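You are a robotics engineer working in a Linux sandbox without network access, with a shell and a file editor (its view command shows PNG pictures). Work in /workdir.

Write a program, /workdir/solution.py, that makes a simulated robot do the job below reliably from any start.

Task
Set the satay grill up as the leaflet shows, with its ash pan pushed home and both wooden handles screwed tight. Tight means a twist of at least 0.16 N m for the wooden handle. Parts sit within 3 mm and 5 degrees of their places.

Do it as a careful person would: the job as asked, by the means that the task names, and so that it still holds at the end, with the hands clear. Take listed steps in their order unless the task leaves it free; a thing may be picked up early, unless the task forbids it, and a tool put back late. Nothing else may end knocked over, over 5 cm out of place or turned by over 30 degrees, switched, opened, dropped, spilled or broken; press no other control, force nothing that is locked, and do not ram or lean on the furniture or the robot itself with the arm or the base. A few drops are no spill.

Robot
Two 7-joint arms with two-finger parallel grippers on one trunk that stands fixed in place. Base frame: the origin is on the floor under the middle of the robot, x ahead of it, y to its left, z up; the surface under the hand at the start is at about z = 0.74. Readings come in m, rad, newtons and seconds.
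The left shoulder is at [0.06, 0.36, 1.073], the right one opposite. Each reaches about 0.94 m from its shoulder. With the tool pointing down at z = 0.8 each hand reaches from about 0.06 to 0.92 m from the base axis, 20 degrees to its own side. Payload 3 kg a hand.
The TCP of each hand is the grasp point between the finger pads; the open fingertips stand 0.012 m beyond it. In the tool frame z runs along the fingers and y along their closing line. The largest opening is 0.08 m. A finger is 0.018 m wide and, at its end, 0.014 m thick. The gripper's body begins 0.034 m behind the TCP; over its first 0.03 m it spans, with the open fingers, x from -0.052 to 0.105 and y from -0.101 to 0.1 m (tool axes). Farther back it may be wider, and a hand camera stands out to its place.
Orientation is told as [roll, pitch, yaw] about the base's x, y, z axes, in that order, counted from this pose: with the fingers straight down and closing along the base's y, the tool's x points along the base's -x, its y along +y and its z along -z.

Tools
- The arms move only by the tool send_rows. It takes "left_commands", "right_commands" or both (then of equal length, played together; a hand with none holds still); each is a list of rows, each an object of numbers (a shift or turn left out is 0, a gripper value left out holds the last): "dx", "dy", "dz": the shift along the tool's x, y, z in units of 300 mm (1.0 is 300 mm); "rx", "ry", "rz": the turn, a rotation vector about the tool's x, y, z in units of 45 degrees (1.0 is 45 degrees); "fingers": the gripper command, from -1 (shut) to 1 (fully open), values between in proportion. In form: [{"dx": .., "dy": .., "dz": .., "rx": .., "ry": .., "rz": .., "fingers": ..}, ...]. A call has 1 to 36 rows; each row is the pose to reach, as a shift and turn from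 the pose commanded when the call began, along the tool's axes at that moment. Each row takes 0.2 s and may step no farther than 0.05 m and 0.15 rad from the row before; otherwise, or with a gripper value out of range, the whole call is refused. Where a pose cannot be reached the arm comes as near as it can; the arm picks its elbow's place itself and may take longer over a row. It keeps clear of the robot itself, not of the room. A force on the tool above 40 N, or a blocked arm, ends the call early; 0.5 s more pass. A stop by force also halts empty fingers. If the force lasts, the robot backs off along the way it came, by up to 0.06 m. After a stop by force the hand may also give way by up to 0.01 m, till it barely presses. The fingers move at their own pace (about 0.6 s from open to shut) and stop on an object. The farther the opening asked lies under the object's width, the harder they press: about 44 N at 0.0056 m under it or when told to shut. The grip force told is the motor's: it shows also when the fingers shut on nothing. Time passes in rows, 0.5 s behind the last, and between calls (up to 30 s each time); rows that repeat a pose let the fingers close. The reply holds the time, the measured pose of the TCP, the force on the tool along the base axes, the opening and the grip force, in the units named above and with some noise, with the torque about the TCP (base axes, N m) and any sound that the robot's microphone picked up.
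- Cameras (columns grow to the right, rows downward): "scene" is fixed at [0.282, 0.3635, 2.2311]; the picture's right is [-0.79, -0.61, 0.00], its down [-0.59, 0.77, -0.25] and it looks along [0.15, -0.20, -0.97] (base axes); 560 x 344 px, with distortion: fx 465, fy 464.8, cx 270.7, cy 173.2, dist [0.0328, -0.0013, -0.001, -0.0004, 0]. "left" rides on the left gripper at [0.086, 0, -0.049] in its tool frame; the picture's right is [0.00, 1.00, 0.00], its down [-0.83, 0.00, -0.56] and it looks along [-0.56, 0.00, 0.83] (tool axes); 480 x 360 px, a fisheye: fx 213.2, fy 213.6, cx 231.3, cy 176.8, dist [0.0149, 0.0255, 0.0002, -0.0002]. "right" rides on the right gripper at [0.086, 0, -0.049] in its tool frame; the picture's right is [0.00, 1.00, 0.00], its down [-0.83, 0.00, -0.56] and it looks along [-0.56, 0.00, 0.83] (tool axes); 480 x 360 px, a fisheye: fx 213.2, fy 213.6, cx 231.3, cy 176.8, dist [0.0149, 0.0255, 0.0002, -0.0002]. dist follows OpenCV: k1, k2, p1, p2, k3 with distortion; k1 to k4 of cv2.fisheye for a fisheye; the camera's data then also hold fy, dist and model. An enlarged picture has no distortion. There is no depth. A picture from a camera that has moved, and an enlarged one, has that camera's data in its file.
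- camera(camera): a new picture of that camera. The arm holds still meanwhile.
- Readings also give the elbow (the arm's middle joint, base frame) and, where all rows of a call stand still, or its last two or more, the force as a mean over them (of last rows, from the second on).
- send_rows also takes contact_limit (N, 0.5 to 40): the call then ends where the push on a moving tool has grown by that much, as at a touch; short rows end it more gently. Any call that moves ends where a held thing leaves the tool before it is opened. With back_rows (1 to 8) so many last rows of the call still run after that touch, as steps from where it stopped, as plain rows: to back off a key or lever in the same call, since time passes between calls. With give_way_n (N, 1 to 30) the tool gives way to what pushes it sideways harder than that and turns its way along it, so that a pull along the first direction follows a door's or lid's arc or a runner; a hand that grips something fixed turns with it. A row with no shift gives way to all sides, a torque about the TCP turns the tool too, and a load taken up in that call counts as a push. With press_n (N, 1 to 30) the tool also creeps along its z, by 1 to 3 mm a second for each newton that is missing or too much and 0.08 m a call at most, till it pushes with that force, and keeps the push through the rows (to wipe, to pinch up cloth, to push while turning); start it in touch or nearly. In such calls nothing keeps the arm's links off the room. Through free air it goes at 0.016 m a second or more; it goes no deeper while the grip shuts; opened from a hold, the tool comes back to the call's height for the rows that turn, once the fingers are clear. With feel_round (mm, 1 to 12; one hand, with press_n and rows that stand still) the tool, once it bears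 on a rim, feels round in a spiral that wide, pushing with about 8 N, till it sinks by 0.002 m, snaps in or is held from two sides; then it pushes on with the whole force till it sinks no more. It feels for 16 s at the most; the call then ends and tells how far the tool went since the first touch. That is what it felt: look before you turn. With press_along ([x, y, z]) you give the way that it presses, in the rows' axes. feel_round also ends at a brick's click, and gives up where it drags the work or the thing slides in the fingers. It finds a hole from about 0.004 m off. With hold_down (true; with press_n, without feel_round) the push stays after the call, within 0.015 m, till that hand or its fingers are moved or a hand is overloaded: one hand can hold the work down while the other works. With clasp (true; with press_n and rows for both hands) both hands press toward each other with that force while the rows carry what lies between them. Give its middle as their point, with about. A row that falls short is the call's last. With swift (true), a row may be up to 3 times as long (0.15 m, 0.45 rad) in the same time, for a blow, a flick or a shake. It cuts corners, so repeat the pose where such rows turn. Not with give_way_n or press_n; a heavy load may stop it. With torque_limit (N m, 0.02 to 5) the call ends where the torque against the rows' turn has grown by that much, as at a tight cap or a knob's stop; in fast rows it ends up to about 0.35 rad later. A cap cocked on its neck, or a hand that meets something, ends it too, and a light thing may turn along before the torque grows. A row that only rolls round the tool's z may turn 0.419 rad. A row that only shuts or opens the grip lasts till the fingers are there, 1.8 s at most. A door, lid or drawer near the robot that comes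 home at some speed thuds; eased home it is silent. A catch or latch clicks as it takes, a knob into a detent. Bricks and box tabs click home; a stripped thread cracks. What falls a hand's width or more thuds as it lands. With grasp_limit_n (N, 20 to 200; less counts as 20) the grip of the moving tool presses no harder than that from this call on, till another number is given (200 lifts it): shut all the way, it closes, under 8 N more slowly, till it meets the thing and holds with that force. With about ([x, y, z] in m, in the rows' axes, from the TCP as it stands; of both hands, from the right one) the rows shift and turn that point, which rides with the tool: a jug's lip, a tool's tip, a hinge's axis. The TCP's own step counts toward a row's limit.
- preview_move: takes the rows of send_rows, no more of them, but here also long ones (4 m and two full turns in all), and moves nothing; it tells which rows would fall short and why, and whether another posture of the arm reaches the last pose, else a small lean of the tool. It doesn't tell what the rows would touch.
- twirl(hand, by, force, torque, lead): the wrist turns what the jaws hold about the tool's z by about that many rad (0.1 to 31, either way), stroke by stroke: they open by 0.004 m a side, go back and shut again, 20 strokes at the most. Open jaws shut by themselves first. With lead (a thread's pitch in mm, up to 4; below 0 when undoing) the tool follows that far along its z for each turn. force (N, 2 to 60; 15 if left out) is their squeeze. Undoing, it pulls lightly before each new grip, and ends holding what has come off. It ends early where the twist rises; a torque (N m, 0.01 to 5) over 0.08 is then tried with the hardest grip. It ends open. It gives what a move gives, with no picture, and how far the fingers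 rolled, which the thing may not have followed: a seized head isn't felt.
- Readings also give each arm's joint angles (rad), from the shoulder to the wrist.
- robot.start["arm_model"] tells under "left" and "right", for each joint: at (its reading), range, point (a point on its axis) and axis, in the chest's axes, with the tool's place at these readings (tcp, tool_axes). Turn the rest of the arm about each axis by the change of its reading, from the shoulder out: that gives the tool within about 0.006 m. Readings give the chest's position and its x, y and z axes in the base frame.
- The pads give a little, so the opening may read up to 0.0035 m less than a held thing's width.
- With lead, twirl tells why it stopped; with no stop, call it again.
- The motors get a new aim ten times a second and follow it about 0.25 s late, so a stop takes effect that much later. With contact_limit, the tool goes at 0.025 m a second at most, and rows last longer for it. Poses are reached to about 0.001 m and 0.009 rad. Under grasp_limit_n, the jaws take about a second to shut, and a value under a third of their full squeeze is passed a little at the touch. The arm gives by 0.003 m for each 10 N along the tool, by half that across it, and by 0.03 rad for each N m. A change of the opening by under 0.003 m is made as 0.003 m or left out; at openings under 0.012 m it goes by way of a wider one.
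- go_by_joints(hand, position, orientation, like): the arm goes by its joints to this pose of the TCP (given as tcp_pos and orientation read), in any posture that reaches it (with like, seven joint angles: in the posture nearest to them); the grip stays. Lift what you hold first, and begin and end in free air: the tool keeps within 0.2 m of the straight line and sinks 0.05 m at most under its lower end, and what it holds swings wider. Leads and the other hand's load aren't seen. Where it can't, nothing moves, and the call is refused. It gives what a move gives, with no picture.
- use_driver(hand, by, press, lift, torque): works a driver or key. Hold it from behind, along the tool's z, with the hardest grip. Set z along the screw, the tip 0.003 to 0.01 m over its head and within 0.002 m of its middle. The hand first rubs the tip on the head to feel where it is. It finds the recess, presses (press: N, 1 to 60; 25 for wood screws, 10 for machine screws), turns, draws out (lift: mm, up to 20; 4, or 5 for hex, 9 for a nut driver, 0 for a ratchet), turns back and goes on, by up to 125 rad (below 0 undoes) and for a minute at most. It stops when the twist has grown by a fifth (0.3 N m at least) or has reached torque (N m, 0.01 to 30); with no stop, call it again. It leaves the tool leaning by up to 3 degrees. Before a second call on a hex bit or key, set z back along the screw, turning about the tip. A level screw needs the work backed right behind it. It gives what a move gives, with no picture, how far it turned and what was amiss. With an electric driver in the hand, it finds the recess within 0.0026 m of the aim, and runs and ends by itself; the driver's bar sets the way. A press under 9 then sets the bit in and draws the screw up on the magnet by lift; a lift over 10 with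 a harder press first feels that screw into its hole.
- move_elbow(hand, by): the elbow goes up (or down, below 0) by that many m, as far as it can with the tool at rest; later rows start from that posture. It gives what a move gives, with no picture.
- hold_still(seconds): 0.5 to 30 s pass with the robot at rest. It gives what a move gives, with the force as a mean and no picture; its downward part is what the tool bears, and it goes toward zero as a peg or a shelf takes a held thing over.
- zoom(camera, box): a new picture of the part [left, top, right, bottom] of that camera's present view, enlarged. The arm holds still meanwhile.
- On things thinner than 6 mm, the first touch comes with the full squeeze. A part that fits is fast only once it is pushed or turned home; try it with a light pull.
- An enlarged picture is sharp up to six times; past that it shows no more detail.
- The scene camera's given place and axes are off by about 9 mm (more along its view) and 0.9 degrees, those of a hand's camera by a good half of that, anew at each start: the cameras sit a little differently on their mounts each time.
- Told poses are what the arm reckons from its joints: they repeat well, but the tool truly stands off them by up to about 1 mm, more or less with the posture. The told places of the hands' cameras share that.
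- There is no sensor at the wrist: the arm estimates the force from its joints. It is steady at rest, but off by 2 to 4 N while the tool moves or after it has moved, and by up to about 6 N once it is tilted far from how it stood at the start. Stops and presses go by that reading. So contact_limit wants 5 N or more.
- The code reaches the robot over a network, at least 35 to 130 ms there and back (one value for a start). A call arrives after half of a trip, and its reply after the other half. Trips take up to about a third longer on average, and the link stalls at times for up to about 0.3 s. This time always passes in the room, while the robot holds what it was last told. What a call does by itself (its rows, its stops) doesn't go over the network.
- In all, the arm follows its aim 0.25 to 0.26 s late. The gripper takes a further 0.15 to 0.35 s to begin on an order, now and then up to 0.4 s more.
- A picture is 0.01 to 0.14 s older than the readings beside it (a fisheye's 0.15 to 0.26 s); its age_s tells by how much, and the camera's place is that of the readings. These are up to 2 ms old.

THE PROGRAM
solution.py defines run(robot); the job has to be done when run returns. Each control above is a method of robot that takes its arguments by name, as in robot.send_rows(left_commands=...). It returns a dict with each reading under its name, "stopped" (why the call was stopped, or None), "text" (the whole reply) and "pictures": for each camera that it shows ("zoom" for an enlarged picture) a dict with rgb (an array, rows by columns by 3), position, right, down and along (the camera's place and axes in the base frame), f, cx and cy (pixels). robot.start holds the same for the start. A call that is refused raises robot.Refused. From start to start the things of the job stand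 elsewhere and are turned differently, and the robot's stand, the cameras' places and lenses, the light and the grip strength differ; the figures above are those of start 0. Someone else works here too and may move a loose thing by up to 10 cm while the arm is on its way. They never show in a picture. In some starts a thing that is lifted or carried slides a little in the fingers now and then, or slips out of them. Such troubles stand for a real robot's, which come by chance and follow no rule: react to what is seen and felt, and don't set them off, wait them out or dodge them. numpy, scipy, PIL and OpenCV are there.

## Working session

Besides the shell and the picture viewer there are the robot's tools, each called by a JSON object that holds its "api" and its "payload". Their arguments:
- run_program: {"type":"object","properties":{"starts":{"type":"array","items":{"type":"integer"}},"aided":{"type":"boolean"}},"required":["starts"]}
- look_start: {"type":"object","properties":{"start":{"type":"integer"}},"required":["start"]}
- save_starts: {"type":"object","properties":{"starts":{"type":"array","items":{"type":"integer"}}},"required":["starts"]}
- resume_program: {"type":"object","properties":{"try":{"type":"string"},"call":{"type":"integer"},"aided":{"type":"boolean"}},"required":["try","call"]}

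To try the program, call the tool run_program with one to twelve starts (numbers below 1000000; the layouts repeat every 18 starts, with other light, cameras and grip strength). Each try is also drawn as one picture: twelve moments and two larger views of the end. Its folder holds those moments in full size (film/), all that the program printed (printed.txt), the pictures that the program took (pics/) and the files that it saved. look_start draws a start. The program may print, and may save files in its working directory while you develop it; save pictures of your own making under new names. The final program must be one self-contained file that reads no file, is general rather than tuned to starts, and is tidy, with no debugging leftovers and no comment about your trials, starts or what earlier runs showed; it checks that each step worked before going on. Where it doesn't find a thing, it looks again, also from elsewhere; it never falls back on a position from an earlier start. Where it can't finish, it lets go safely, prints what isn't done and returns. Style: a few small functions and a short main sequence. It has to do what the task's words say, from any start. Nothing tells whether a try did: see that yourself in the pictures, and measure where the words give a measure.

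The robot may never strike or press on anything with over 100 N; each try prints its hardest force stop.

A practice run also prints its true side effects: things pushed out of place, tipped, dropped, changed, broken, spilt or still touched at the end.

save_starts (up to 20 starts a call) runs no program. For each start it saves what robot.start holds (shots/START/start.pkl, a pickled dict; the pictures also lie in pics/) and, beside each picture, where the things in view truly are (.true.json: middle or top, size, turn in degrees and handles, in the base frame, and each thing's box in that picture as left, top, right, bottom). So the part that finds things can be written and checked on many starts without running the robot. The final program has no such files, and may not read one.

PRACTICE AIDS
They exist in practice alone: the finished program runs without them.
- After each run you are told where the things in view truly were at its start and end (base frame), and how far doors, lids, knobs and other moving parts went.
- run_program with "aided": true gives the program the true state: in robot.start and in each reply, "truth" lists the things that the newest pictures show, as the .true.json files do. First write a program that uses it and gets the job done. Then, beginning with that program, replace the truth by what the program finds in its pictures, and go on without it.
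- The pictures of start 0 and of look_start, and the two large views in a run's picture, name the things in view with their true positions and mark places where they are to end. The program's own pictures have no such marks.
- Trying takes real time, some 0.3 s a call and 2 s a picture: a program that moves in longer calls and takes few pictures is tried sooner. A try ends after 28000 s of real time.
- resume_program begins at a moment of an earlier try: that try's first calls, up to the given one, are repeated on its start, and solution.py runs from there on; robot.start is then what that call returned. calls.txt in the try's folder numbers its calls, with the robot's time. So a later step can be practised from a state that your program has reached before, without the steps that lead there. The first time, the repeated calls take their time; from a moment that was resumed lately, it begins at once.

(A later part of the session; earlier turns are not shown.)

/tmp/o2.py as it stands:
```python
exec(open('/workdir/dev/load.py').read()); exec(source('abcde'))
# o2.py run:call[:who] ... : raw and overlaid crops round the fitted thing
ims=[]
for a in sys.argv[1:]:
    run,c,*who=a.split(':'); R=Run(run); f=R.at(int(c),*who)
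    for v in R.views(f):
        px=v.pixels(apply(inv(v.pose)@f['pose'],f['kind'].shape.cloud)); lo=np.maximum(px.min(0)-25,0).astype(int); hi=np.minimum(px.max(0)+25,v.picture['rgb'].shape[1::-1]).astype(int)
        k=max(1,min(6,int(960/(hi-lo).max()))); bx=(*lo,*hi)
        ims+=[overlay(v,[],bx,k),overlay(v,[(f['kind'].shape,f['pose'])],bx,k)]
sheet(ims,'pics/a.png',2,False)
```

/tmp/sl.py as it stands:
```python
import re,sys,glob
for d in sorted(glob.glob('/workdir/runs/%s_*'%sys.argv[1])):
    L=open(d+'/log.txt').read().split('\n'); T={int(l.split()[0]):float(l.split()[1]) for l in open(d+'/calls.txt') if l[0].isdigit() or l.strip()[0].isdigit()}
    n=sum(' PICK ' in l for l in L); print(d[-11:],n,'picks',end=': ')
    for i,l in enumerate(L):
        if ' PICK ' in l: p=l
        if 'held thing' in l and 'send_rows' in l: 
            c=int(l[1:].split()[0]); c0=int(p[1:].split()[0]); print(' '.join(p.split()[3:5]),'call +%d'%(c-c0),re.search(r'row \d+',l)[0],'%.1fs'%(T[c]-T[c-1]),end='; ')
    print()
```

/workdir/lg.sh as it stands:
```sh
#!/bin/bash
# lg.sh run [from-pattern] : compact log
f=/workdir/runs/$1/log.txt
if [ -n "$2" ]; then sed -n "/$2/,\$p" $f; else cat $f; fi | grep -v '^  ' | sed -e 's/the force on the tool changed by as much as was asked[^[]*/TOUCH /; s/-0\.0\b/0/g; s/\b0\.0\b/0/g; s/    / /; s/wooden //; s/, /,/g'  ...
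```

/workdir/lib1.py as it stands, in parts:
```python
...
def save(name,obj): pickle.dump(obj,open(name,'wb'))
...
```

{"api": "run_program", "payload": {"starts": [54,56,57,62,64,65,66,67,68,69,70,71], "aided": true}}

```text
start 54: the program ran to its end; ended at 1225 s after 418 calls; force stops 0; side effects: none; picture: runs/019_start54/film.png
truly, at the start (base frame, m): satay grill middle [0.686, 0.1, 0.798], turned -90.0 degrees; ash pan middle [0.508, 0.099, 0.752], turned -84.0 degrees; fire grate middle [0.668, 0.404, 0.757], turned 1.0 degrees; charcoal log middle [0.488, 0.344, 0.757], turned -89.0 degrees; skewer bar middle [0.828, 0.066, 0.749], turned 89.0 degrees; charcoal log middle [0.559, 0.283, 0.757], turned -106.0 degrees; skewer bar middle [0.676, -0.196, 0.749], turned -173.0 degrees; wind shield middle [0.618, 0.548, 0.788], turned -23.0 degrees; basting pot middle [0.504, -0.063, 0.764], turned -172.0 degrees; basting pot lid middle [0.482, -0.29, 0.755], turned 123.0 degrees; wooden handle middle [0.649, -0.412, 0.756], turned -153.0 degrees; wooden handle middle [0.665, -0.328, 0.756], turned -154.0 degrees
truly, at the end (base frame, m): satay grill middle [0.685, 0.1, 0.798], turned -90.0 degrees; ash pan middle [0.695, 0.099, 0.786], turned -90.0 degrees; fire grate middle [0.713, 0.123, 0.868], turned -82.0 degrees; charcoal log middle [0.488, 0.344, 0.757], turned -89.0 degrees; skewer bar middle [0.828, 0.066, 0.749], turned 89.0 degrees; charcoal log middle [0.559, 0.283, 0.757], turned -106.0 degrees; skewer bar middle [0.676, -0.196, 0.749], turned -173.0 degrees; wind shield middle [0.618, 0.548, 0.788], turned -23.0 degrees; basting pot middle [0.504, -0.063, 0.764], turned -172.0 degrees; basting pot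 lid middle [0.482, -0.29, 0.755], turned 123.0 degrees; wooden handle middle [0.716, 0.297, 0.847], turned -66.0 degrees; wooden handle middle [0.713, -0.097, 0.847], turned -147.0 degrees; grill leaflet middle [0.999, 0.167, 0.873], turned -90.0 degrees; slotted block middle [0.618, 0.548, 0.753], turned -113.0 degrees
the wooden handle is no longer where it was
the right hand did not get where it was sent (stopped in row 10 (right hand): the held thing left the tool; the commanded pose is now the measured one)
the left hand did not get where it was sent (stopped in row 21 (left hand): the held thing left the tool; the commanded pose is now the measured one)
the hand met something on its way to the grill's wall
the hand met something on its way to the grill's wall
the hand met something on its way to the grill's wall
the hand met something on its way to the grill's wall
not done: fire grate, charcoal log, skewer bar, wind shield, basting pot, pot lid

start 56: the program ran to its end; ended at 824 s after 404 calls; force stops 0; side effects: none; picture: runs/019_start56/film.png
truly, at the start (base frame, m): satay grill middle [0.793, 0.162, 0.798], turned -97.0 degrees; ash pan middle [0.547, 0.136, 0.752], turned 97.0 degrees; fire grate middle [0.668, 0.461, 0.757], turned 0.0 degrees; charcoal log middle [0.542, 0.319, 0.757], turned -108.0 degrees; skewer bar middle [0.743, -0.106, 0.749], turned -4.0 degrees; charcoal log middle [0.618, 0.34, 0.757], turned -91.0 degrees; skewer bar middle [0.734, -0.177, 0.749], turned -1.0 degrees; wind shield middle [0.702, 0.575, 0.788], turned 12.0 degrees; basting pot middle [0.557, -0.014, 0.764], turned 179.0 degrees; basting pot lid middle [0.646, -0.231, 0.755], turned -1.0 degrees; wooden handle middle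 [0.519, -0.216, 0.756], turned 30.0 degrees; wooden handle middle [0.7, -0.339, 0.756], turned -104.0 degrees
truly, at the end (base frame, m): satay grill middle [0.711, 0.175, 0.798], turned -100.0 degrees; ash pan middle [0.721, 0.173, 0.786], turned -100.0 degrees; fire grate middle [0.74, 0.169, 0.818], turned -100.0 degrees; charcoal log middle [0.753, 0.24, 0.822], turned -100.0 degrees; skewer bar middle [0.771, 0.165, 0.85], turned -100.0 degrees; charcoal log middle [0.729, 0.1, 0.822], turned -100.0 degrees; skewer bar middle [0.711, 0.175, 0.85], turned 80.0 degrees; wind shield middle [0.795, 0.161, 0.856], turned -100.0 degrees; basting pot middle [0.63, 0.049, 0.822], turned -161.0 degrees; basting pot lid middle [0.63, 0.049, 0.854], turned -176.0 degrees; wooden handle middle [0.775, 0.364, 0.847], turned 173.0 degrees; wooden handle middle [0.706, -0.024, 0.847], turned -36.0 degrees; slotted block middle [0.702, 0.575, 0.753], turned -78.0 degrees

start 57: the program ran to its end; ended at 956 s after 358 calls; force stops 1, the hardest at 51 N; side effects: none; picture: runs/019_start57/film.png
truly, at the start (base frame, m): satay grill middle [0.702, 0.014, 0.798], turned -89.0 degrees; ash pan middle [0.463, 0.04, 0.752], turned -95.0 degrees; fire grate middle [0.591, 0.361, 0.757], turned -4.0 degrees; charcoal log middle [0.412, 0.304, 0.757], turned -98.0 degrees; skewer bar middle [0.662, -0.44, 0.749], turned 57.0 degrees; charcoal log middle [0.529, 0.226, 0.757], turned -98.0 degrees; skewer bar middle [0.57, -0.234, 0.749], turned 1.0 degrees; wind shield middle [0.685, 0.502, 0.788], turned -33.0 degrees; basting pot middle [0.452, -0.138, 0.764], turned -132.0 degrees; basting pot lid middle [0.501, -0.459, 0.755], turned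 103.0 degrees; wooden handle middle [0.77, -0.265, 0.756], turned 110.0 degrees; wooden handle middle [0.442, -0.376, 0.756], turned -3.0 degrees; grill leaflet middle [0.931, 0.14, 0.873], turned -96.0 degrees
truly, at the end (base frame, m): satay grill middle [0.667, 0.04, 0.798], turned -100.0 degrees; ash pan middle [0.463, 0.04, 0.752], turned -95.0 degrees; fire grate middle [0.591, 0.361, 0.757], turned -4.0 degrees; charcoal log middle [0.412, 0.304, 0.757], turned -98.0 degrees; skewer bar middle [0.549, -0.4, 0.749], turned -30.0 degrees; charcoal log middle [0.529, 0.226, 0.757], turned -98.0 degrees; skewer bar middle [0.548, -0.35, 0.749], turned -30.0 degrees; wind shield middle [0.685, 0.502, 0.788], turned -33.0 degrees; basting pot middle [0.452, -0.138, 0.764], turned -132.0 degrees; basting pot lid middle [0.501, -0.459, 0.755], turned 103.0 degrees; wooden handle middle [0.798, -0.318, 0.756], turned 25.0 degrees; wooden handle middle [0.581, -0.083, 0.824], turned 137.0 degrees; slotted block middle [0.685, 0.502, 0.753], turned -123.0 degrees
the wooden handle is no longer where it was
the wooden handle is no longer where it was
the wooden handle could not be put down
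the right hand did not get where it was sent (stopped in row 3 (right hand): the force on the tool passed its limit at 51 N (the readings are from after the stop); the commanded pose is now the measured one)
no way was found to fit the wooden handle
no way was found to fit the wooden handle
no way was found to fit the wooden handle
not done: wooden handle, ash pan, fire grate, charcoal log, skewer bar, wind shield, basting pot, pot lid

start 62: the program ran to its end; ended at 998 s after 472 calls; force stops 0; side effects: none; picture: runs/019_start62/film.png
truly, at the start (base frame, m): satay grill middle [0.73, 0.164, 0.798], turned 87.0 degrees; ash pan middle [0.507, 0.142, 0.752], turned -92.0 degrees; fire grate middle [0.634, 0.467, 0.757], turned 0.0 degrees; charcoal log middle [0.48, 0.313, 0.757], turned 120.0 degrees; skewer bar middle [0.642, -0.113, 0.749], turned 2.0 degrees; charcoal log middle [0.567, 0.341, 0.757], turned -95.0 degrees; skewer bar middle [0.77, -0.306, 0.749], turned 106.0 degrees; wind shield middle [0.715, 0.605, 0.788], turned -17.0 degrees; basting pot middle [0.562, -0.013, 0.764], turned 14.0 degrees; basting pot lid middle [0.496, -0.244, 0.755], turned -1.0 degrees; wooden handle middle [0.669, -0.202, 0.756], turned 149.0 degrees; wooden handle middle [0.582, -0.214, 0.756], turned 38.0 degrees
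truly, at the end (base frame, m): satay grill middle [0.711, 0.179, 0.798], turned -101.0 degrees; ash pan middle [0.72, 0.178, 0.786], turned -101.0 degrees; fire grate middle [0.74, 0.174, 0.818], turned 79.0 degrees; charcoal log middle [0.754, 0.244, 0.822], turned 79.0 degrees; skewer bar middle [0.711, 0.181, 0.85], turned 80.0 degrees; charcoal log middle [0.727, 0.104, 0.822], turned -100.0 degrees; skewer bar middle [0.769, 0.169, 0.85], turned 79.0 degrees; wind shield middle [0.793, 0.163, 0.856], turned -101.0 degrees; basting pot middle [0.628, 0.054, 0.822], turned 77.0 degrees; basting pot lid middle [0.628, 0.054, 0.854], turned 3.0 degrees; wooden handle middle [0.703, -0.02, 0.847], turned 136.0 degrees; wooden handle middle [0.776, 0.368, 0.847], turned 81.0 degrees
the left hand did not get where it was sent (stopped in row 6 (left hand): the held thing left the tool; the commanded pose is now the measured one)

start 64: the program ran to its end; ended at 1005 s after 402 calls; force stops 0; side effects: grill block tipped; picture: runs/019_start64/film.png
truly, at the start (base frame, m): satay grill middle [0.849, 0.037, 0.798], turned 84.0 degrees; ash pan middle [0.622, 0.063, 0.752], turned -86.0 degrees; fire grate middle [0.722, 0.363, 0.757], turned 0.0 degrees; charcoal log middle [0.574, 0.238, 0.757], turned -82.0 degrees; skewer bar middle [0.762, -0.217, 0.749], turned 3.0 degrees; charcoal log middle [0.658, 0.243, 0.757], turned -105.0 degrees; skewer bar middle [0.735, -0.275, 0.749], turned 0.0 degrees; wind shield middle [0.729, 0.475, 0.788], turned 4.0 degrees; basting pot middle [0.592, -0.148, 0.764], turned 104.0 degrees; basting pot lid middle [0.605, -0.37, 0.755], turned -40.0 degrees; wooden handle middle [0.83,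 -0.388, 0.756], turned -122.0 degrees; wooden handle middle [0.696, -0.337, 0.756], turned 97.0 degrees; slotted block middle [0.729, 0.475, 0.753], turned -86.0 degrees
truly, at the end (base frame, m): satay grill middle [0.683, -0.004, 0.798], turned 10.0 degrees; ash pan middle [0.728, -0.482, 0.752], turned -60.0 degrees; fire grate middle [0.722, 0.363, 0.757], turned 0.0 degrees; charcoal log middle [0.574, 0.238, 0.757], turned -82.0 degrees; skewer bar middle [0.762, -0.217, 0.749], turned 3.0 degrees; charcoal log middle [0.601, 0.449, 0.757], turned 1.0 degrees; skewer bar middle [0.735, -0.275, 0.749], turned 0.0 degrees; wind shield middle [0.723, 0.564, 0.742], turned 2.0 degrees; basting pot middle [0.592, -0.148, 0.764], turned 104.0 degrees; basting pot lid middle [0.605, -0.37, 0.755], turned -40.0 degrees; wooden handle middle [0.595, -0.498, 0.756], turned -150.0 degrees; wooden handle middle [0.484, -0.01, 0.847], turned 101.0 degrees
the charcoal log could not be put down
the right hand did not get where it was sent (stopped in row 6 (right hand): the held thing left the tool; the commanded pose is now the measured one)
the grill could not be carried (stopped in row 31 (left hand): the held thing left the tool; the commanded pose is now the measured one)
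the grill was not found
the grill was not found
the grill was not found
the grill was not found
not done: wooden handle, ash pan, fire grate, charcoal log, skewer bar, wind shield, basting pot, pot lid

start 65: the program ran to its end; ended at 1566 s after 642 calls; force stops 0; side effects: none; picture: runs/019_start65/film.png
truly, at the start (base frame, m): satay grill middle [0.788, 0.105, 0.798], turned 85.0 degrees; ash pan middle [0.603, 0.117, 0.752], turned -90.0 degrees; fire grate middle [0.704, 0.414, 0.757], turned -3.0 degrees; charcoal log middle [0.511, 0.325, 0.757], turned -86.0 degrees; skewer bar middle [0.664, -0.19, 0.749], turned 0.0 degrees; charcoal log middle [0.586, 0.284, 0.757], turned -95.0 degrees; skewer bar middle [0.685, -0.225, 0.749], turned 0.0 degrees; wind shield middle [0.685, 0.528, 0.788], turned -11.0 degrees; basting pot middle [0.604, -0.108, 0.764], turned 41.0 degrees; basting pot lid middle [0.628, -0.299, 0.755], turned 21.0 degrees; wooden handle middle [0.865, -0.158, 0.756], turned 150.0 degrees; wooden handle middle [0.777, -0.316, 0.756], turned -26.0 degrees; slotted block middle [0.685, 0.528, 0.753], turned -101.0 degrees
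truly, at the end (base frame, m): satay grill middle [0.695, 0.109, 0.798], turned -89.0 degrees; ash pan middle [0.704, 0.109, 0.786], turned -89.0 degrees; fire grate middle [0.724, 0.11, 0.818], turned -89.0 degrees; charcoal log middle [0.724, 0.181, 0.822], turned -89.0 degrees; skewer bar middle [0.754, 0.11, 0.85], turned -89.0 degrees; charcoal log middle [0.726, 0.039, 0.822], turned -89.0 degrees; skewer bar middle [0.694, 0.109, 0.85], turned 91.0 degrees; wind shield middle [0.779, 0.11, 0.856], turned -89.0 degrees; basting pot middle [0.638, -0.03, 0.822], turned 43.0 degrees; basting pot lid middle [0.638, -0.029, 0.854], turned -175.0 degrees; wooden handle middle [0.721, 0.307, 0.847], turned 14.0 degrees; wooden handle middle [0.728, -0.087, 0.847], turned -149.0 degrees; slotted block middle [0.685, 0.528, 0.753], turned -101.0 degrees
the right hand did not get where it was sent (stopped in row 2 (right hand): the arm was blocked (forearm on something outside); the commanded pose is now the measured one)
the hand met something on its way to the wooden handle
the hand met something on its way to the wooden handle
the hand met something on its way to the wooden handle
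the left hand did not get where it was sent (stopped in row 6 (left hand): the held thing left the tool; the commanded pose is now the measured one)
the left hand did not get where it was sent (stopped in row 5 (left hand): the held thing left the tool; the commanded pose is now the measured one)

start 66: the program ran to its end; ended at 931 s after 424 calls; force stops 0; side effects: none; picture: runs/019_start66/film.png
truly, at the start (base frame, m): satay grill middle [0.676, 0.174, 0.798], turned -91.0 degrees; ash pan middle [0.478, 0.159, 0.752], turned -83.0 degrees; fire grate middle [0.601, 0.468, 0.757], turned -1.0 degrees; charcoal log middle [0.429, 0.36, 0.757], turned 21.0 degrees; skewer bar middle [0.743, -0.095, 0.749], turned 3.0 degrees; charcoal log middle [0.526, 0.347, 0.757], turned -88.0 degrees; skewer bar middle [0.561, -0.166, 0.749], turned -1.0 degrees; wind shield middle [0.527, 0.583, 0.788], turned -20.0 degrees; basting pot middle [0.47, -0.035, 0.764], turned -68.0 degrees; basting pot lid middle [0.595, -0.26, 0.755], turned 175.0 degrees; wooden handle middle [0.674, -0.23, 0.756], turned 106.0 degrees; wooden handle middle [0.497, -0.311, 0.756], turned -33.0 degrees; slotted block middle [0.527, 0.583, 0.753], turned -110.0 degrees
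truly, at the end (base frame, m): satay grill middle [0.696, 0.197, 0.798], turned -80.0 degrees; ash pan middle [0.706, 0.198, 0.786], turned -80.0 degrees; fire grate middle [0.725, 0.202, 0.818], turned -80.0 degrees; charcoal log middle [0.713, 0.272, 0.822], turned 100.0 degrees; skewer bar middle [0.755, 0.207, 0.85], turned -80.0 degrees; charcoal log middle [0.737, 0.131, 0.822], turned -80.0 degrees; skewer bar middle [0.695, 0.197, 0.85], turned 100.0 degrees; wind shield middle [0.779, 0.211, 0.856], turned -80.0 degrees; basting pot middle [0.662, 0.051, 0.822], turned -147.0 degrees; basting pot lid middle [0.662, 0.051, 0.854], turned 140.0 degrees; wooden handle middle [0.758, 0.008, 0.847], turned 162.0 degrees; wooden handle middle [0.692, 0.396, 0.847], turned -168.0 degrees; slotted block middle [0.527, 0.584, 0.753], turned -110.0 degrees
the ash pan is no longer where it was

start 67: the program ran to its end; ended at 770 s after 359 calls; force stops 0; side effects: none; picture: runs/019_start67/film.png
truly, at the start (base frame, m): satay grill middle [0.71, 0.112, 0.798], turned -96.0 degrees; ash pan middle [0.523, 0.103, 0.752], turned -89.0 degrees; fire grate middle [0.636, 0.422, 0.757], turned -2.0 degrees; charcoal log middle [0.486, 0.304, 0.757], turned -64.0 degrees; skewer bar middle [0.618, -0.173, 0.749], turned 6.0 degrees; charcoal log middle [0.57, 0.29, 0.757], turned -93.0 degrees; skewer bar middle [0.685, -0.235, 0.749], turned 180.0 degrees; wind shield middle [0.639, 0.547, 0.788], turned -24.0 degrees; basting pot middle [0.511, -0.079, 0.764], turned -116.0 degrees; basting pot lid middle [0.576, -0.312, 0.755], turned -82.0 degrees; wooden handle middle [0.763, -0.367, 0.756], turned 66.0 degrees; wooden handle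 middle [0.484, -0.299, 0.756], turned -44.0 degrees; slotted block middle [0.639, 0.547, 0.753], turned -114.0 degrees; grill leaflet middle [0.964, 0.202, 0.873], turned -95.0 degrees
truly, at the end (base frame, m): satay grill middle [0.709, 0.112, 0.798], turned -96.0 degrees; ash pan middle [0.719, 0.112, 0.786], turned -96.0 degrees; fire grate middle [0.739, 0.109, 0.818], turned -96.0 degrees; charcoal log middle [0.747, 0.18, 0.822], turned -96.0 degrees; skewer bar middle [0.709, 0.115, 0.85], turned -96.0 degrees; charcoal log middle [0.732, 0.038, 0.822], turned -96.0 degrees; skewer bar middle [0.768, 0.106, 0.85], turned 84.0 degrees; wind shield middle [0.793, 0.104, 0.856], turned -96.0 degrees; basting pot middle [0.637, -0.019, 0.822], turned 104.0 degrees; basting pot lid middle [0.637, -0.018, 0.854], turned 107.0 degrees; wooden handle middle [0.718, -0.087, 0.847], turned 174.0 degrees; wooden handle middle [0.759, 0.305, 0.847], turned 177.0 degrees; slotted block middle [0.639, 0.547, 0.753], turned -114.0 degrees

start 68: the program ran to its end; ended at 1061 s after 473 calls; force stops 0; side effects: none; picture: runs/019_start68/film.png
truly, at the start (base frame, m): satay grill middle [0.678, 0.027, 0.798], turned -92.0 degrees; ash pan middle [0.482, -0.016, 0.752], turned -104.0 degrees; fire grate middle [0.596, 0.32, 0.757], turned 0.0 degrees; charcoal log middle [0.419, 0.185, 0.757], turned -89.0 degrees; skewer bar middle [0.579, -0.271, 0.749], turned 4.0 degrees; charcoal log middle [0.413, 0.359, 0.757], turned 82.0 degrees; skewer bar middle [0.596, -0.341, 0.749], turned 3.0 degrees; wind shield middle [0.68, 0.453, 0.788], turned -4.0 degrees; basting pot middle [0.498, -0.205, 0.764], turned 0.0 degrees; basting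 pot lid middle [0.536, -0.406, 0.755], turned -103.0 degrees; wooden handle middle [0.437, -0.432, 0.756], turned 147.0 degrees; wooden handle middle [0.675, -0.482, 0.756], turned -128.0 degrees
truly, at the end (base frame, m): satay grill middle [0.678, 0.027, 0.798], turned -92.0 degrees; ash pan middle [0.688, 0.027, 0.786], turned -92.0 degrees; fire grate middle [0.707, 0.026, 0.818], turned -92.0 degrees; charcoal log middle [0.71, 0.097, 0.822], turned -92.0 degrees; skewer bar middle [0.677, 0.028, 0.85], turned 88.0 degrees; charcoal log middle [0.705, -0.046, 0.822], turned 88.0 degrees; skewer bar middle [0.737, 0.025, 0.85], turned 88.0 degrees; wind shield middle [0.761, 0.024, 0.856], turned -92.0 degrees; basting pot middle [0.615, -0.108, 0.822], turned -153.0 degrees; basting pot lid middle [0.616, -0.108, 0.854], turned -72.0 degrees; wooden handle middle [0.7, -0.171, 0.847], turned 90.0 degrees; wooden handle middle [0.714, 0.223, 0.847], turned 76.0 degrees; slotted block middle [0.68, 0.453, 0.753], turned -94.0 degrees
the left hand did not get where it was sent (stopped in row 10 (left hand): the held thing left the tool; the commanded pose is now the measured one)
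a wind shield was not found
the right hand did not get where it was sent (stopped in row 24 (right hand): the held thing left the tool; the commanded pose is now the measured one)

start 69: the program ran to its end; ended at 739 s after 364 calls; force stops 0; side effects: none; picture: runs/019_start69/film.png
truly, at the start (base frame, m): satay grill middle [0.714, 0.1, 0.798], turned -88.0 degrees; ash pan middle [0.521, 0.095, 0.752], turned -86.0 degrees; fire grate middle [0.598, 0.409, 0.757], turned 1.0 degrees; charcoal log middle [0.481, 0.277, 0.757], turned -85.0 degrees; skewer bar middle [0.595, -0.189, 0.749], turned 3.0 degrees; charcoal log middle [0.559, 0.28, 0.757], turned -103.0 degrees; skewer bar middle [0.739, -0.372, 0.749], turned -106.0 degrees; wind shield middle [0.714, 0.548, 0.788], turned -13.0 degrees; basting pot middle [0.465, -0.121, 0.764], turned 8.0 degrees; basting pot lid middle [0.564, -0.385, 0.755], turned -179.0 degrees; wooden handle middle [0.602, -0.288, 0.756], turned 147.0 degrees; wooden handle middle [0.441, -0.336, 0.756], turned -136.0 degrees
truly, at the end (base frame, m): satay grill middle [0.713, 0.1, 0.798], turned -88.0 degrees; ash pan middle [0.722, 0.1, 0.786], turned -88.0 degrees; fire grate middle [0.742, 0.1, 0.818], turned -88.0 degrees; charcoal log middle [0.74, 0.172, 0.822], turned -88.0 degrees; skewer bar middle [0.712, 0.1, 0.85], turned 92.0 degrees; charcoal log middle [0.744, 0.029, 0.822], turned -89.0 degrees; skewer bar middle [0.772, 0.102, 0.85], turned -88.0 degrees; wind shield middle [0.797, 0.102, 0.856], turned -88.0 degrees; basting pot middle [0.657, -0.04, 0.822], turned -171.0 degrees; basting pot lid middle [0.657, -0.04, 0.854], turned -44.0 degrees; wooden handle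 middle [0.747, -0.096, 0.847], turned -115.0 degrees; wooden handle middle [0.737, 0.297, 0.847], turned 155.0 degrees

start 70: the program ran to its end; ended at 908 s after 414 calls; force stops 0; side effects: none; picture: runs/019_start70/film.png
truly, at the start (base frame, m): satay grill middle [0.636, 0.05, 0.798], turned -90.0 degrees; ash pan middle [0.471, 0.027, 0.752], turned -84.0 degrees; fire grate middle [0.566, 0.367, 0.757], turned 2.0 degrees; charcoal log middle [0.43, 0.232, 0.757], turned -102.0 degrees; skewer bar middle [0.585, -0.235, 0.749], turned 0.0 degrees; charcoal log middle [0.52, 0.242, 0.757], turned -84.0 degrees; skewer bar middle [0.585, -0.275, 0.749], turned 0.0 degrees; wind shield middle [0.65, 0.493, 0.788], turned 11.0 degrees; basting pot middle [0.632, -0.419, 0.764], turned 104.0 degrees; basting pot lid middle [0.503, -0.351, 0.755], turned -127.0 degrees; wooden handle middle [0.584, -0.342, 0.756], turned -88.0 degrees; wooden handle middle [0.771, -0.055, 0.756], turned 8.0 degrees; grill leaflet middle [0.945, -0.003, 0.873], turned -87.0 degrees; slotted block middle [0.65, 0.493, 0.753], turned -79.0 degrees
truly, at the end (base frame, m): satay grill middle [0.574, 0.035, 0.798], turned -90.0 degrees; ash pan middle [0.584, 0.035, 0.786], turned -90.0 degrees; fire grate middle [0.604, 0.034, 0.818], turned -90.0 degrees; charcoal log middle [0.604, 0.106, 0.822], turned -91.0 degrees; skewer bar middle [0.634, 0.033, 0.85], turned 90.0 degrees; charcoal log middle [0.603, -0.035, 0.822], turned -90.0 degrees; skewer bar middle [0.574, 0.034, 0.85], turned 90.0 degrees; wind shield middle [0.659, 0.036, 0.856], turned -90.0 degrees; basting pot middle [0.516, -0.103, 0.822], turned 104.0 degrees; basting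 pot lid middle [0.517, -0.103, 0.854], turned 173.0 degrees; wooden handle middle [0.603, -0.162, 0.847], turned -52.0 degrees; wooden handle middle [0.604, 0.232, 0.847], turned 103.0 degrees; slotted block middle [0.65, 0.493, 0.753], turned -79.0 degrees
the left hand did not get where it was sent (stopped in row 6 (left hand): the held thing left the tool; the commanded pose is now the measured one)

start 71: the program ran to its end; ended at 1247 s after 470 calls; force stops 0; side effects: none; picture: runs/019_start71/film.png
truly, at the start (base frame, m): satay grill middle [0.586, 0.2, 0.798], turned -90.0 degrees; ash pan middle [0.419, 0.165, 0.752], turned -89.0 degrees; fire grate middle [0.509, 0.521, 0.757], turned 2.0 degrees; charcoal log middle [0.408, 0.369, 0.757], turned 87.0 degrees; skewer bar middle [0.558, -0.074, 0.749], turned -5.0 degrees; charcoal log middle [0.471, 0.401, 0.757], turned -88.0 degrees; skewer bar middle [0.363, -0.271, 0.749], turned 88.0 degrees; wind shield middle [0.48, 0.641, 0.788], turned -9.0 degrees; basting pot middle [0.711, -0.161, 0.764], turned 126.0 degrees; basting pot lid middle [0.575, -0.315, 0.755], turned -94.0 degrees; wooden handle middle [0.519, -0.16, 0.756], turned -42.0 degrees; wooden handle middle [0.715, 0.172, 0.756], turned 25.0 degrees; satay tray middle [0.87, -0.25, 0.751], turned -93.0 degrees
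truly, at the end (base frame, m): satay grill middle [0.514, 0.169, 0.798], turned -90.0 degrees; ash pan middle [0.524, 0.169, 0.786], turned -90.0 degrees; fire grate middle [0.544, 0.17, 0.818], turned -90.0 degrees; charcoal log middle [0.544, 0.239, 0.822], turned 90.0 degrees; skewer bar middle [0.56, 0.159, 0.855], turned -61.0 degrees; charcoal log middle [0.543, 0.099, 0.822], turned -90.0 degrees; skewer bar middle [0.514, 0.171, 0.85], turned 90.0 degrees; wind shield middle [0.48, 0.641, 0.788], turned -9.0 degrees; basting pot middle [0.711, -0.161, 0.764], turned 126.0 degrees; basting pot lid middle [0.575, -0.315, 0.755], turned -94.0 degrees; wooden handle middle [0.544, 0.366, 0.847], turned -24.0 degrees; wooden handle middle [0.544, -0.028, 0.847], turned 63.0 degrees; slotted block middle [0.48, 0.641, 0.753], turned -99.0 degrees
the right hand did not get where it was sent (stopped in row 22 (right hand): the held thing left the tool; the commanded pose is now the measured one)
a skewer bar was not found
no way was found to fit the skewer bar
a skewer bar was not found
no way was found to fit the skewer bar
a skewer bar was not found
a skewer bar was not found
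not done: skewer bar, wind shield, basting pot, pot lid
```

```bash
cd /workdir; grep -h "START\|END" runs/019_*/log.txt | cut -c1-32 | tr '\n' ' '; echo; python /tmp/sl.py '019' | cut -c5-; grep -h "UNTWIST\|short by" runs/019_*/log.txt | cut -c1-50,150-420 | head -12;  ./lg.sh 019_start57 "" 190 | grep -v "side grill\| wide \|PUT_AS\|LET_GO\|SURVEY" | sed '/no way was found/,$d; s/found \[.*/found/; s/fit //' | head -70
```

```text
[0 0s] START 16:49:53 vm 2 /work [418 1224s] END 17:50:00 cpu 275 [0 0s] START 16:50:28 vm 2 /work [404 824s] END 17:32:52 cpu 85 [0 0s] START 16:51:05 vm 2 /work [358 956s] END 17:35:25 cpu 306 [0 0s] START 16:50:29 vm 2 /work [472 998s] END 17:46:03 cpu 109 [0 0s] START 16:50:26 vm 2 /work [402 1005s] END 17:36:28 cpu 177 [0 0s] START 16:51:06 vm 2 /work [642 1566s] END 18:12:48 cpu 288 [0 0s] START 16:51:07 vm 2 /work [424 931s] END 17:38:42 cpu 119 [0 0s] START 16:49:54 vm 2 /work [359 770s] END 17:30:20 cpu 81 [0 0s] START 16:49:54 vm 2 /work [473 1061s] END 17:45:46 cpu 137 [0 0s] START 16:51:06 vm 2 /work [364 739s] END 17:29:51 cpu 78 [0 0s] START 16:49:54 vm 2 /work [414 908s] END 17:37:29 cpu 119 [0 0s] START 16:50:27 vm 2 /work [470 1247s] END 17:51:31 cpu 197 
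start54 8 picks: wooden handle call +10 row 10 2.4s; fire grate call +13 row 21 4.7s; 
start56 14 picks: 
start57 7 picks: 
start62 15 picks: charcoal log call +10 row 6 1.6s; 
start64 7 picks: wooden handle call +11 row 6 1.5s; wooden handle call +61 row 31 7.0s; 
start65 20 picks: fire grate call +9 row 6 1.9s; charcoal log call +10 row 5 1.3s; 
start66 15 picks: 
start67 14 picks: 
start68 15 picks: charcoal log call +12 row 10 2.8s; pot lid call +13 row 24 5.3s; 
start69 14 picks: 
start70 15 picks: charcoal log call +8 row 6 2.1s; 
start71 10 picks: skewer bar call +12 row 22 5.1s; 
[93 296s]    go_by_joints {'before': [-2.463, 1.233]}  UNTWIST [([0.8, 0.4, -0.8], 0.0799)]
[170 512s]    go_by_joints {'before': [-2.759, 0.9524]}  UNTWIST [([2.1, 0.0, 1.7], 0.0407)]
[256 739s]    go_by_joints {'before': [-1.772, -0.72]}  UNTWIST [([0.3, 1.5, 0.8], 0.0799)]
[270 774s]    go_by_joints {'before': [-2.449, 1.2.513]}  UNTWIST [([2.5, 0.9, -0.1], 0.0796)]
[313 904s]    go_by_joints {'before': [-2.409, 1.217]}  UNTWIST [([0.5, -1.7, -0.9], 0.0799)]
[318 946s]    send_rows {}  right hand out of reac04 m and 0.0 rad) / [[-2.283, -0.976, 2.239, 1.384, 0.791, 1.155, -1.712], [0.262, 0.7, 0.356, 1.538, -0.278, 0.956, -0.866]] [([0.8, 0.6, 0.4], 0.0137)]
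[345 1001s]    go_by_joints {'before': [-1.81, -0.65]}  UNTWIST [([-0.7, 0.0, -1.0], 0.0799)]
[359 1038s]    go_by_joints {'before': [-2.419, 1.1.517]}  UNTWIST [([2.2, -0.6, 0.5], 0.0796)]
[389 1136s]    go_by_joints {'before': [-2.487, 1.3]}  UNTWIST [([0.1, 0.1, -1.8], 0.0799)]
[403 1172s]    go_by_joints {'before': [-2.457, 1.517]}  UNTWIST [([1.9, -0.1, 0.6], 0.0799)]
[81 194s]    go_by_joints {'before': [-2.412, 1.2622]}  UNTWIST [([-1.6, -2.7, 0.5], 0.0486)]
[108 262s]    go_by_joints {'before': [-2.393, 1.252]}  UNTWIST [([0.1, -1.9, 1.2], 0.0796)]
[0 0s] START 16:51:05 vm 2 /workdir/runs/019_start57
[28 69s]   found
[28 69s] CARRY_GRILL
[34 111s] refit grill q 0.67 chg [-0.5,0.1,0,0,0,0] err [-0.1,-0.6,0] tilt 0/0 yaw -89.0/-88.4
[48 131s] refit grill q 0.69 chg [0.5,-0.8,0,0,0,0.1] err [-0.6,-0.7,0] tilt 0/0 yaw -100.0/-99.9
[48 131s] PICK handle right grasp [8] from [0.472,-0.378,0.756] to [0.585,-0.087,0.797] spot dq [[-0.5,0.6],[-0.5,0.6]]
[53 145s] refit handle q 0.72 chg [-1.3,0.1,0,0,0,0.4] err [2.4,-0.7,0] tilt 90/90.0 yaw -3.0/-32.0
[56 147s] refit handle q 0.58 chg [-0.5,0.1,0,0,0,0.3] err [1.9,-0.5,0] tilt 90/90.0 yaw -3.0/-31.6
[60 153s] refit_load handle q 0.82 chg [-0.1,-0.3,2.3,0,0.9,0] err [2.4,-0.8,-3.1] tilt 90/88.9 yaw 13.0/-2.6
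[62 160s] refit_load handle q 0.83 chg [0.5,-0.2,1.8,0,0.2,0] err [3.5,-2.4,-2.1] tilt 1/0.2 yaw 140.0/140.3
[68 168s] PICK handle right grasp [0] from [0.585,-0.087,0.797] to [0.662,-0.16,0.82] seat dq [[-0.2,0.2],[-0.5,0.5]]
[71 176s] refit handle q 0.50 chg [-4.7,1.8,0,0,0,0] err [0.5,-1.8,-0.6] tilt 0/0 yaw 140.0/20.1
[75 180s] refit handle q 0.44 chg [0.7,1.5,0,0,0,0] err [1.2,-0.3,-0.6] tilt 0/0 yaw 140.0/20.1
[75 180s] TROUBLE in pick the handle is no longer where it was
[81 194s] go_by_joints {'before': [-2.412,1.265,2.161,2.681,-0.71,1.248,-0.635],'after': [-0.365,-0.684,-0.044,2.717,0.367,1.058,-1.522]}  UNTWIST [([-1.6,-2.7,0.5],0.0486)]
[108 262s] go_by_joints {'before': [-2.393,1.279,2.152,2.674,-0.724,1.258,-0.616],'after': [-0.368,-0.681,-0.04,2.714,0.372,1.054,-1.52]}  UNTWIST [([0.1,-1.9,1.2],0.0796)]
[109 262s]   found
[109 262s] PICK handle right grasp [8] from [0.761,-0.241,0.756] to [0.585,-0.087,0.797] spot dq [[-0.8,0.7],[0.1,0]]
[112 298s] refit handle q 0.54 chg [0.8,-0.3,0,0,0,-0.5] err [1.0,-0.8,0] tilt 90/90.0 yaw 110.0/81.4
[116 301s] refit handle q 0.43 chg [1.2,-0.5,0,0,0,-0.6] err [2.2,-1.3,0] tilt 90/90.0 yaw 110.0/80.8
[116 301s] TROUBLE in pick the handle is no longer where it was
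[135 346s] go_by_joints {'before': [-1.908,-1.004,0.962,2.468,1.023,1.686,-2.318],'after': [-0.628,-0.494,-0.023,2.559,0.374,1.114,-1.775]}  UNTWIST [([1.6,-0.7,2.6],0.0799)]
[149 382s] go_by_joints {'before': [-2.405,1.264,2.162,2.676,-0.716,1.25,-0.63],'after': [-0.367,-0.682,-0.04,2.714,0.365,1.054,-1.522]}  UNTWIST [([-1.1,-2.5,1.7],0.0796)]
[150 382s]   found
[150 382s] PICK handle right grasp [8] from [0.761,-0.241,0.756] to [0.585,-0.087,0.797] spot dq [[0,0],[0.1,0]]
[153 418s] refit handle q 0.66 chg [1.1,-0.5,0,0,0,0.2] err [1.2,-0.8,0] tilt 90/90.0 yaw 110.0/81.8
[155 419s] refit handle q 0.49 chg [0.1,-0.3,0,0,0,-0.4] err [1.3,-1.1,0] tilt 90/90.0 yaw 110.0/81.5
[159 425s] refit_load handle q 0.49 chg [0.3,-0.7,0.7,0,-0.2,0] err [1.6,-0.8,-0.8] tilt 90/90.4 yaw 14.0/-41.3
[161 430s] refit_load handle q 0.38 chg [0.5,-0.1,0.8,0,-0.1,0] err [4.2,-1.8,-17.7] tilt 3/0.3 yaw 139.0/140.1
[165 435s] send_rows {'contact_limit': 10} stopped in row 3 (right hand): TOUCH [([4.1,-0.7,21.1],0.023)]
[165 435s] TROUBLE in put_aside the handle could not be put down
[168 441s] refit_load handle q 0.23 chg [0.2,0,0,0,0.1,0] err [-11.3,34.8,-3.3] tilt 96/89.6 yaw -30.0/39.8
[201 516s]   found
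[201 516s] PICK skewer bar right grasp [22] from [0.663,-0.44,0.74] to [0.55,-0.4,0.74] spot dq [[-0.8,0.7],[-0.7,0.6]]
[204 552s] refit skewer bar q 0.84 chg [0.5,-1.1,0,0,0,0.2] err [1.6,-0.7,-0.2] tilt 0/0 yaw 57.0/57.6
[206 553s] refit skewer bar q 0.83 chg [-0.1,0,0,0,0,0] err [1.5,-0.7,-0.2] tilt 0/0 yaw 57.0/57.6
[210 559s] refit_load skewer bar q 0.94 chg [0,-1.0,0.2,0,0,-0.1] err [1.3,-1.4,-0.1] tilt 0/0.2 yaw 58.0/57.9
[212 563s] refit_load skewer bar q 0.82 chg [0,1.2,0.2,0,0,0.1] err [-0.5,0.1,-0.4] tilt 0/0.2 yaw -30.0/-29.8
[218 572s] PICK handle right grasp [8] from [0.771,-0.266,0.756] to [0.585,-0.087,0.797] spot dq [[-0.8,0.7],[-1.9,2.0]]
[221 581s] refit handle q 0.64 chg [1.0,-0.3,0,0,0,-0.3] err [0.9,-0.4,0] tilt 90/90.0 yaw 21.0/82.9
[225 584s] refit handle q 0.60 chg [2.2,-3.4,0,0,0,1.4] err [3.1,-3.7,0] tilt 90/90.0 yaw 21.0/84.3
[229 589s] refit_load handle q 0.46 chg [-0.8,-0.3,-1.0,0,-0.1,0] err [1.9,-3.9,1.0] tilt 89/90.2 yaw 30.0/-38.7
[231 595s] refit_load handle q 0.30 chg [0.5,0,0.6,0,-0.3,0] err [3.5,-1.7,-18.0] tilt 4/0.1 yaw 129.0/140.0
[232 596s] send_rows {} stopped in row 3 (right hand): the force on the tool passed its limit at 51 N (the reading stops so far: 1,the hardest at 51 N [([1.0,-2.1,12.1],0.0223)]
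[232 596s] TROUBLE in put_aside the right hand did not get where it was sent (stopped in row 3 (right hand): the force on the tool passed its limit at 51 N (the readings are from after the s
[233 597s] send_rows {}  stops so far: 1,the hardest at 51 N [([0.8,0.1,1.8],0.0799)]
[234 602s] send_rows {}  stops so far: 1,the hardest at 51 N [([0.1,-0.9,-0.6],0.0223)]
[235 602s] refit_load handle q 0.23 chg [0.6,-0.1,0.8,0,0.1,0] err [-9.7,23.6,-2.1] tilt 96/90.0 yaw -1.0/49.4
[236 604s] send_rows {}  stops so far: 1,the hardest at 51 N [([0.5,-2.0,0.4],0.0223)]
[237 605s] send_rows {}  stops so far: 1,the hardest at 51 N [([0.7,-2.1,0.1],0.0223)]
[238 606s] send_rows {'contact_limit': 10}  stops so far: 1,the hardest at 51 N [([1.7,-0.7,3.3],0.022)]
[239 608s] send_rows {}  stops so far: 1,the hardest at 51 N [([1.0,-2.4,-0.5],0.0299)]
[240 610s] send_rows {}  stops so far: 1,the hardest at 51 N [([2.1,-1.3,-0.3],0.0799)]
[241 613s] send_rows {}  stops so far: 1,the hardest at 51 N [([-0.4,-2.3,-0.4],0.0295)]
[242 617s] send_rows {}  stops so far: 1,the hardest at 51 N [([-0.3,-2.5,0.6],0.0295)]
[243 620s] go_by_joints {'before': [-1.34,-0.953,0.745,2.641,0.929,1.491,-2.0],'after': [-0.367,-0.681,-0.044,2.714,0.37,1.058,-1.522]}  stops so far: 1,the hardest at 51 N / UNTWIST [([0.9,
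[244 621s] send_rows {}  stops so far: 1,the hardest at 51 N [([1.2,-2.3,-0.4],0.0799)]
[245 625s] send_rows {}  stops so far: 1,the hardest at 51 N [([1.3,0,-2.3],0.0799)]
[247 628s] send_rows {}  stops so far: 1,the hardest at 51 N [([1.4,0.7,-2.2],0.0799)]
[249 636s] send_rows {}  stops so far: 1,the hardest at 51 N [([0.9,0.2,-1.5],0.0799)]
[250 638s] send_rows {}  stops so far: 1,the hardest at 51 N [([2.6,-1.8,-2.2],0.0799)]
[252 643s] send_rows {}  stops so far: 1,the hardest at 51 N [([-0.7,-0.5,-0.9],0.0799)]
[254 648s] send_rows {}  stops so far: 1,the hardest at 51 N [([1.8,-0.4,-0.7],0.0799)]
[256 652s] send_rows {}  stops so far: 1,the hardest at 51 N [([0.1,-3.0,-1.4],0.0799)]
[257 654s] go_by_joints {'before': [-1.871,-0.963,0.948,2.475,1.004,1.646,-2.293],'after': [-0.625,-0.497,-0.026,2.562,0.375,1.108,-1.768]}  stops so far: 1,the hardest at 51 N / UNTWIST [([
[259 658s] send_rows {}  stops so far: 1,the hardest at 51 N [([1.9,-1.0,0.5],0.0799)]
[261 662s] send_rows {}  stops so far: 1,the hardest at 51 N [([0.2,-1.9,1.6],0.0799)]
[263 670s] send_rows {}  stops so far: 1,the hardest at 51 N [([0.6,-1.9,0.3],0.0799)]
[264 672s] send_rows {}  stops so far: 1,the hardest at 51 N [([1.7,0.1,0.9],0.0799)]
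[266 676s] send_rows {}  stops so far: 1,the hardest at 51 N [([1.1,0.6,0.8],0.0799)]
```

```bash
cd /workdir; python /tmp/o2.py 019_start57:53 019_start57:75 019_start57:112 019_start57:116 019_start57:159:refit_load; python - <<'EOF'
from PIL import Image
i=Image.open('/workdir/pics/a.png'); i.resize((i.width*2//3,i.height*2//3)).save('/workdir/pics/a.png'); print(i.size)
EOF
```

```text
(1416, 4110)
```

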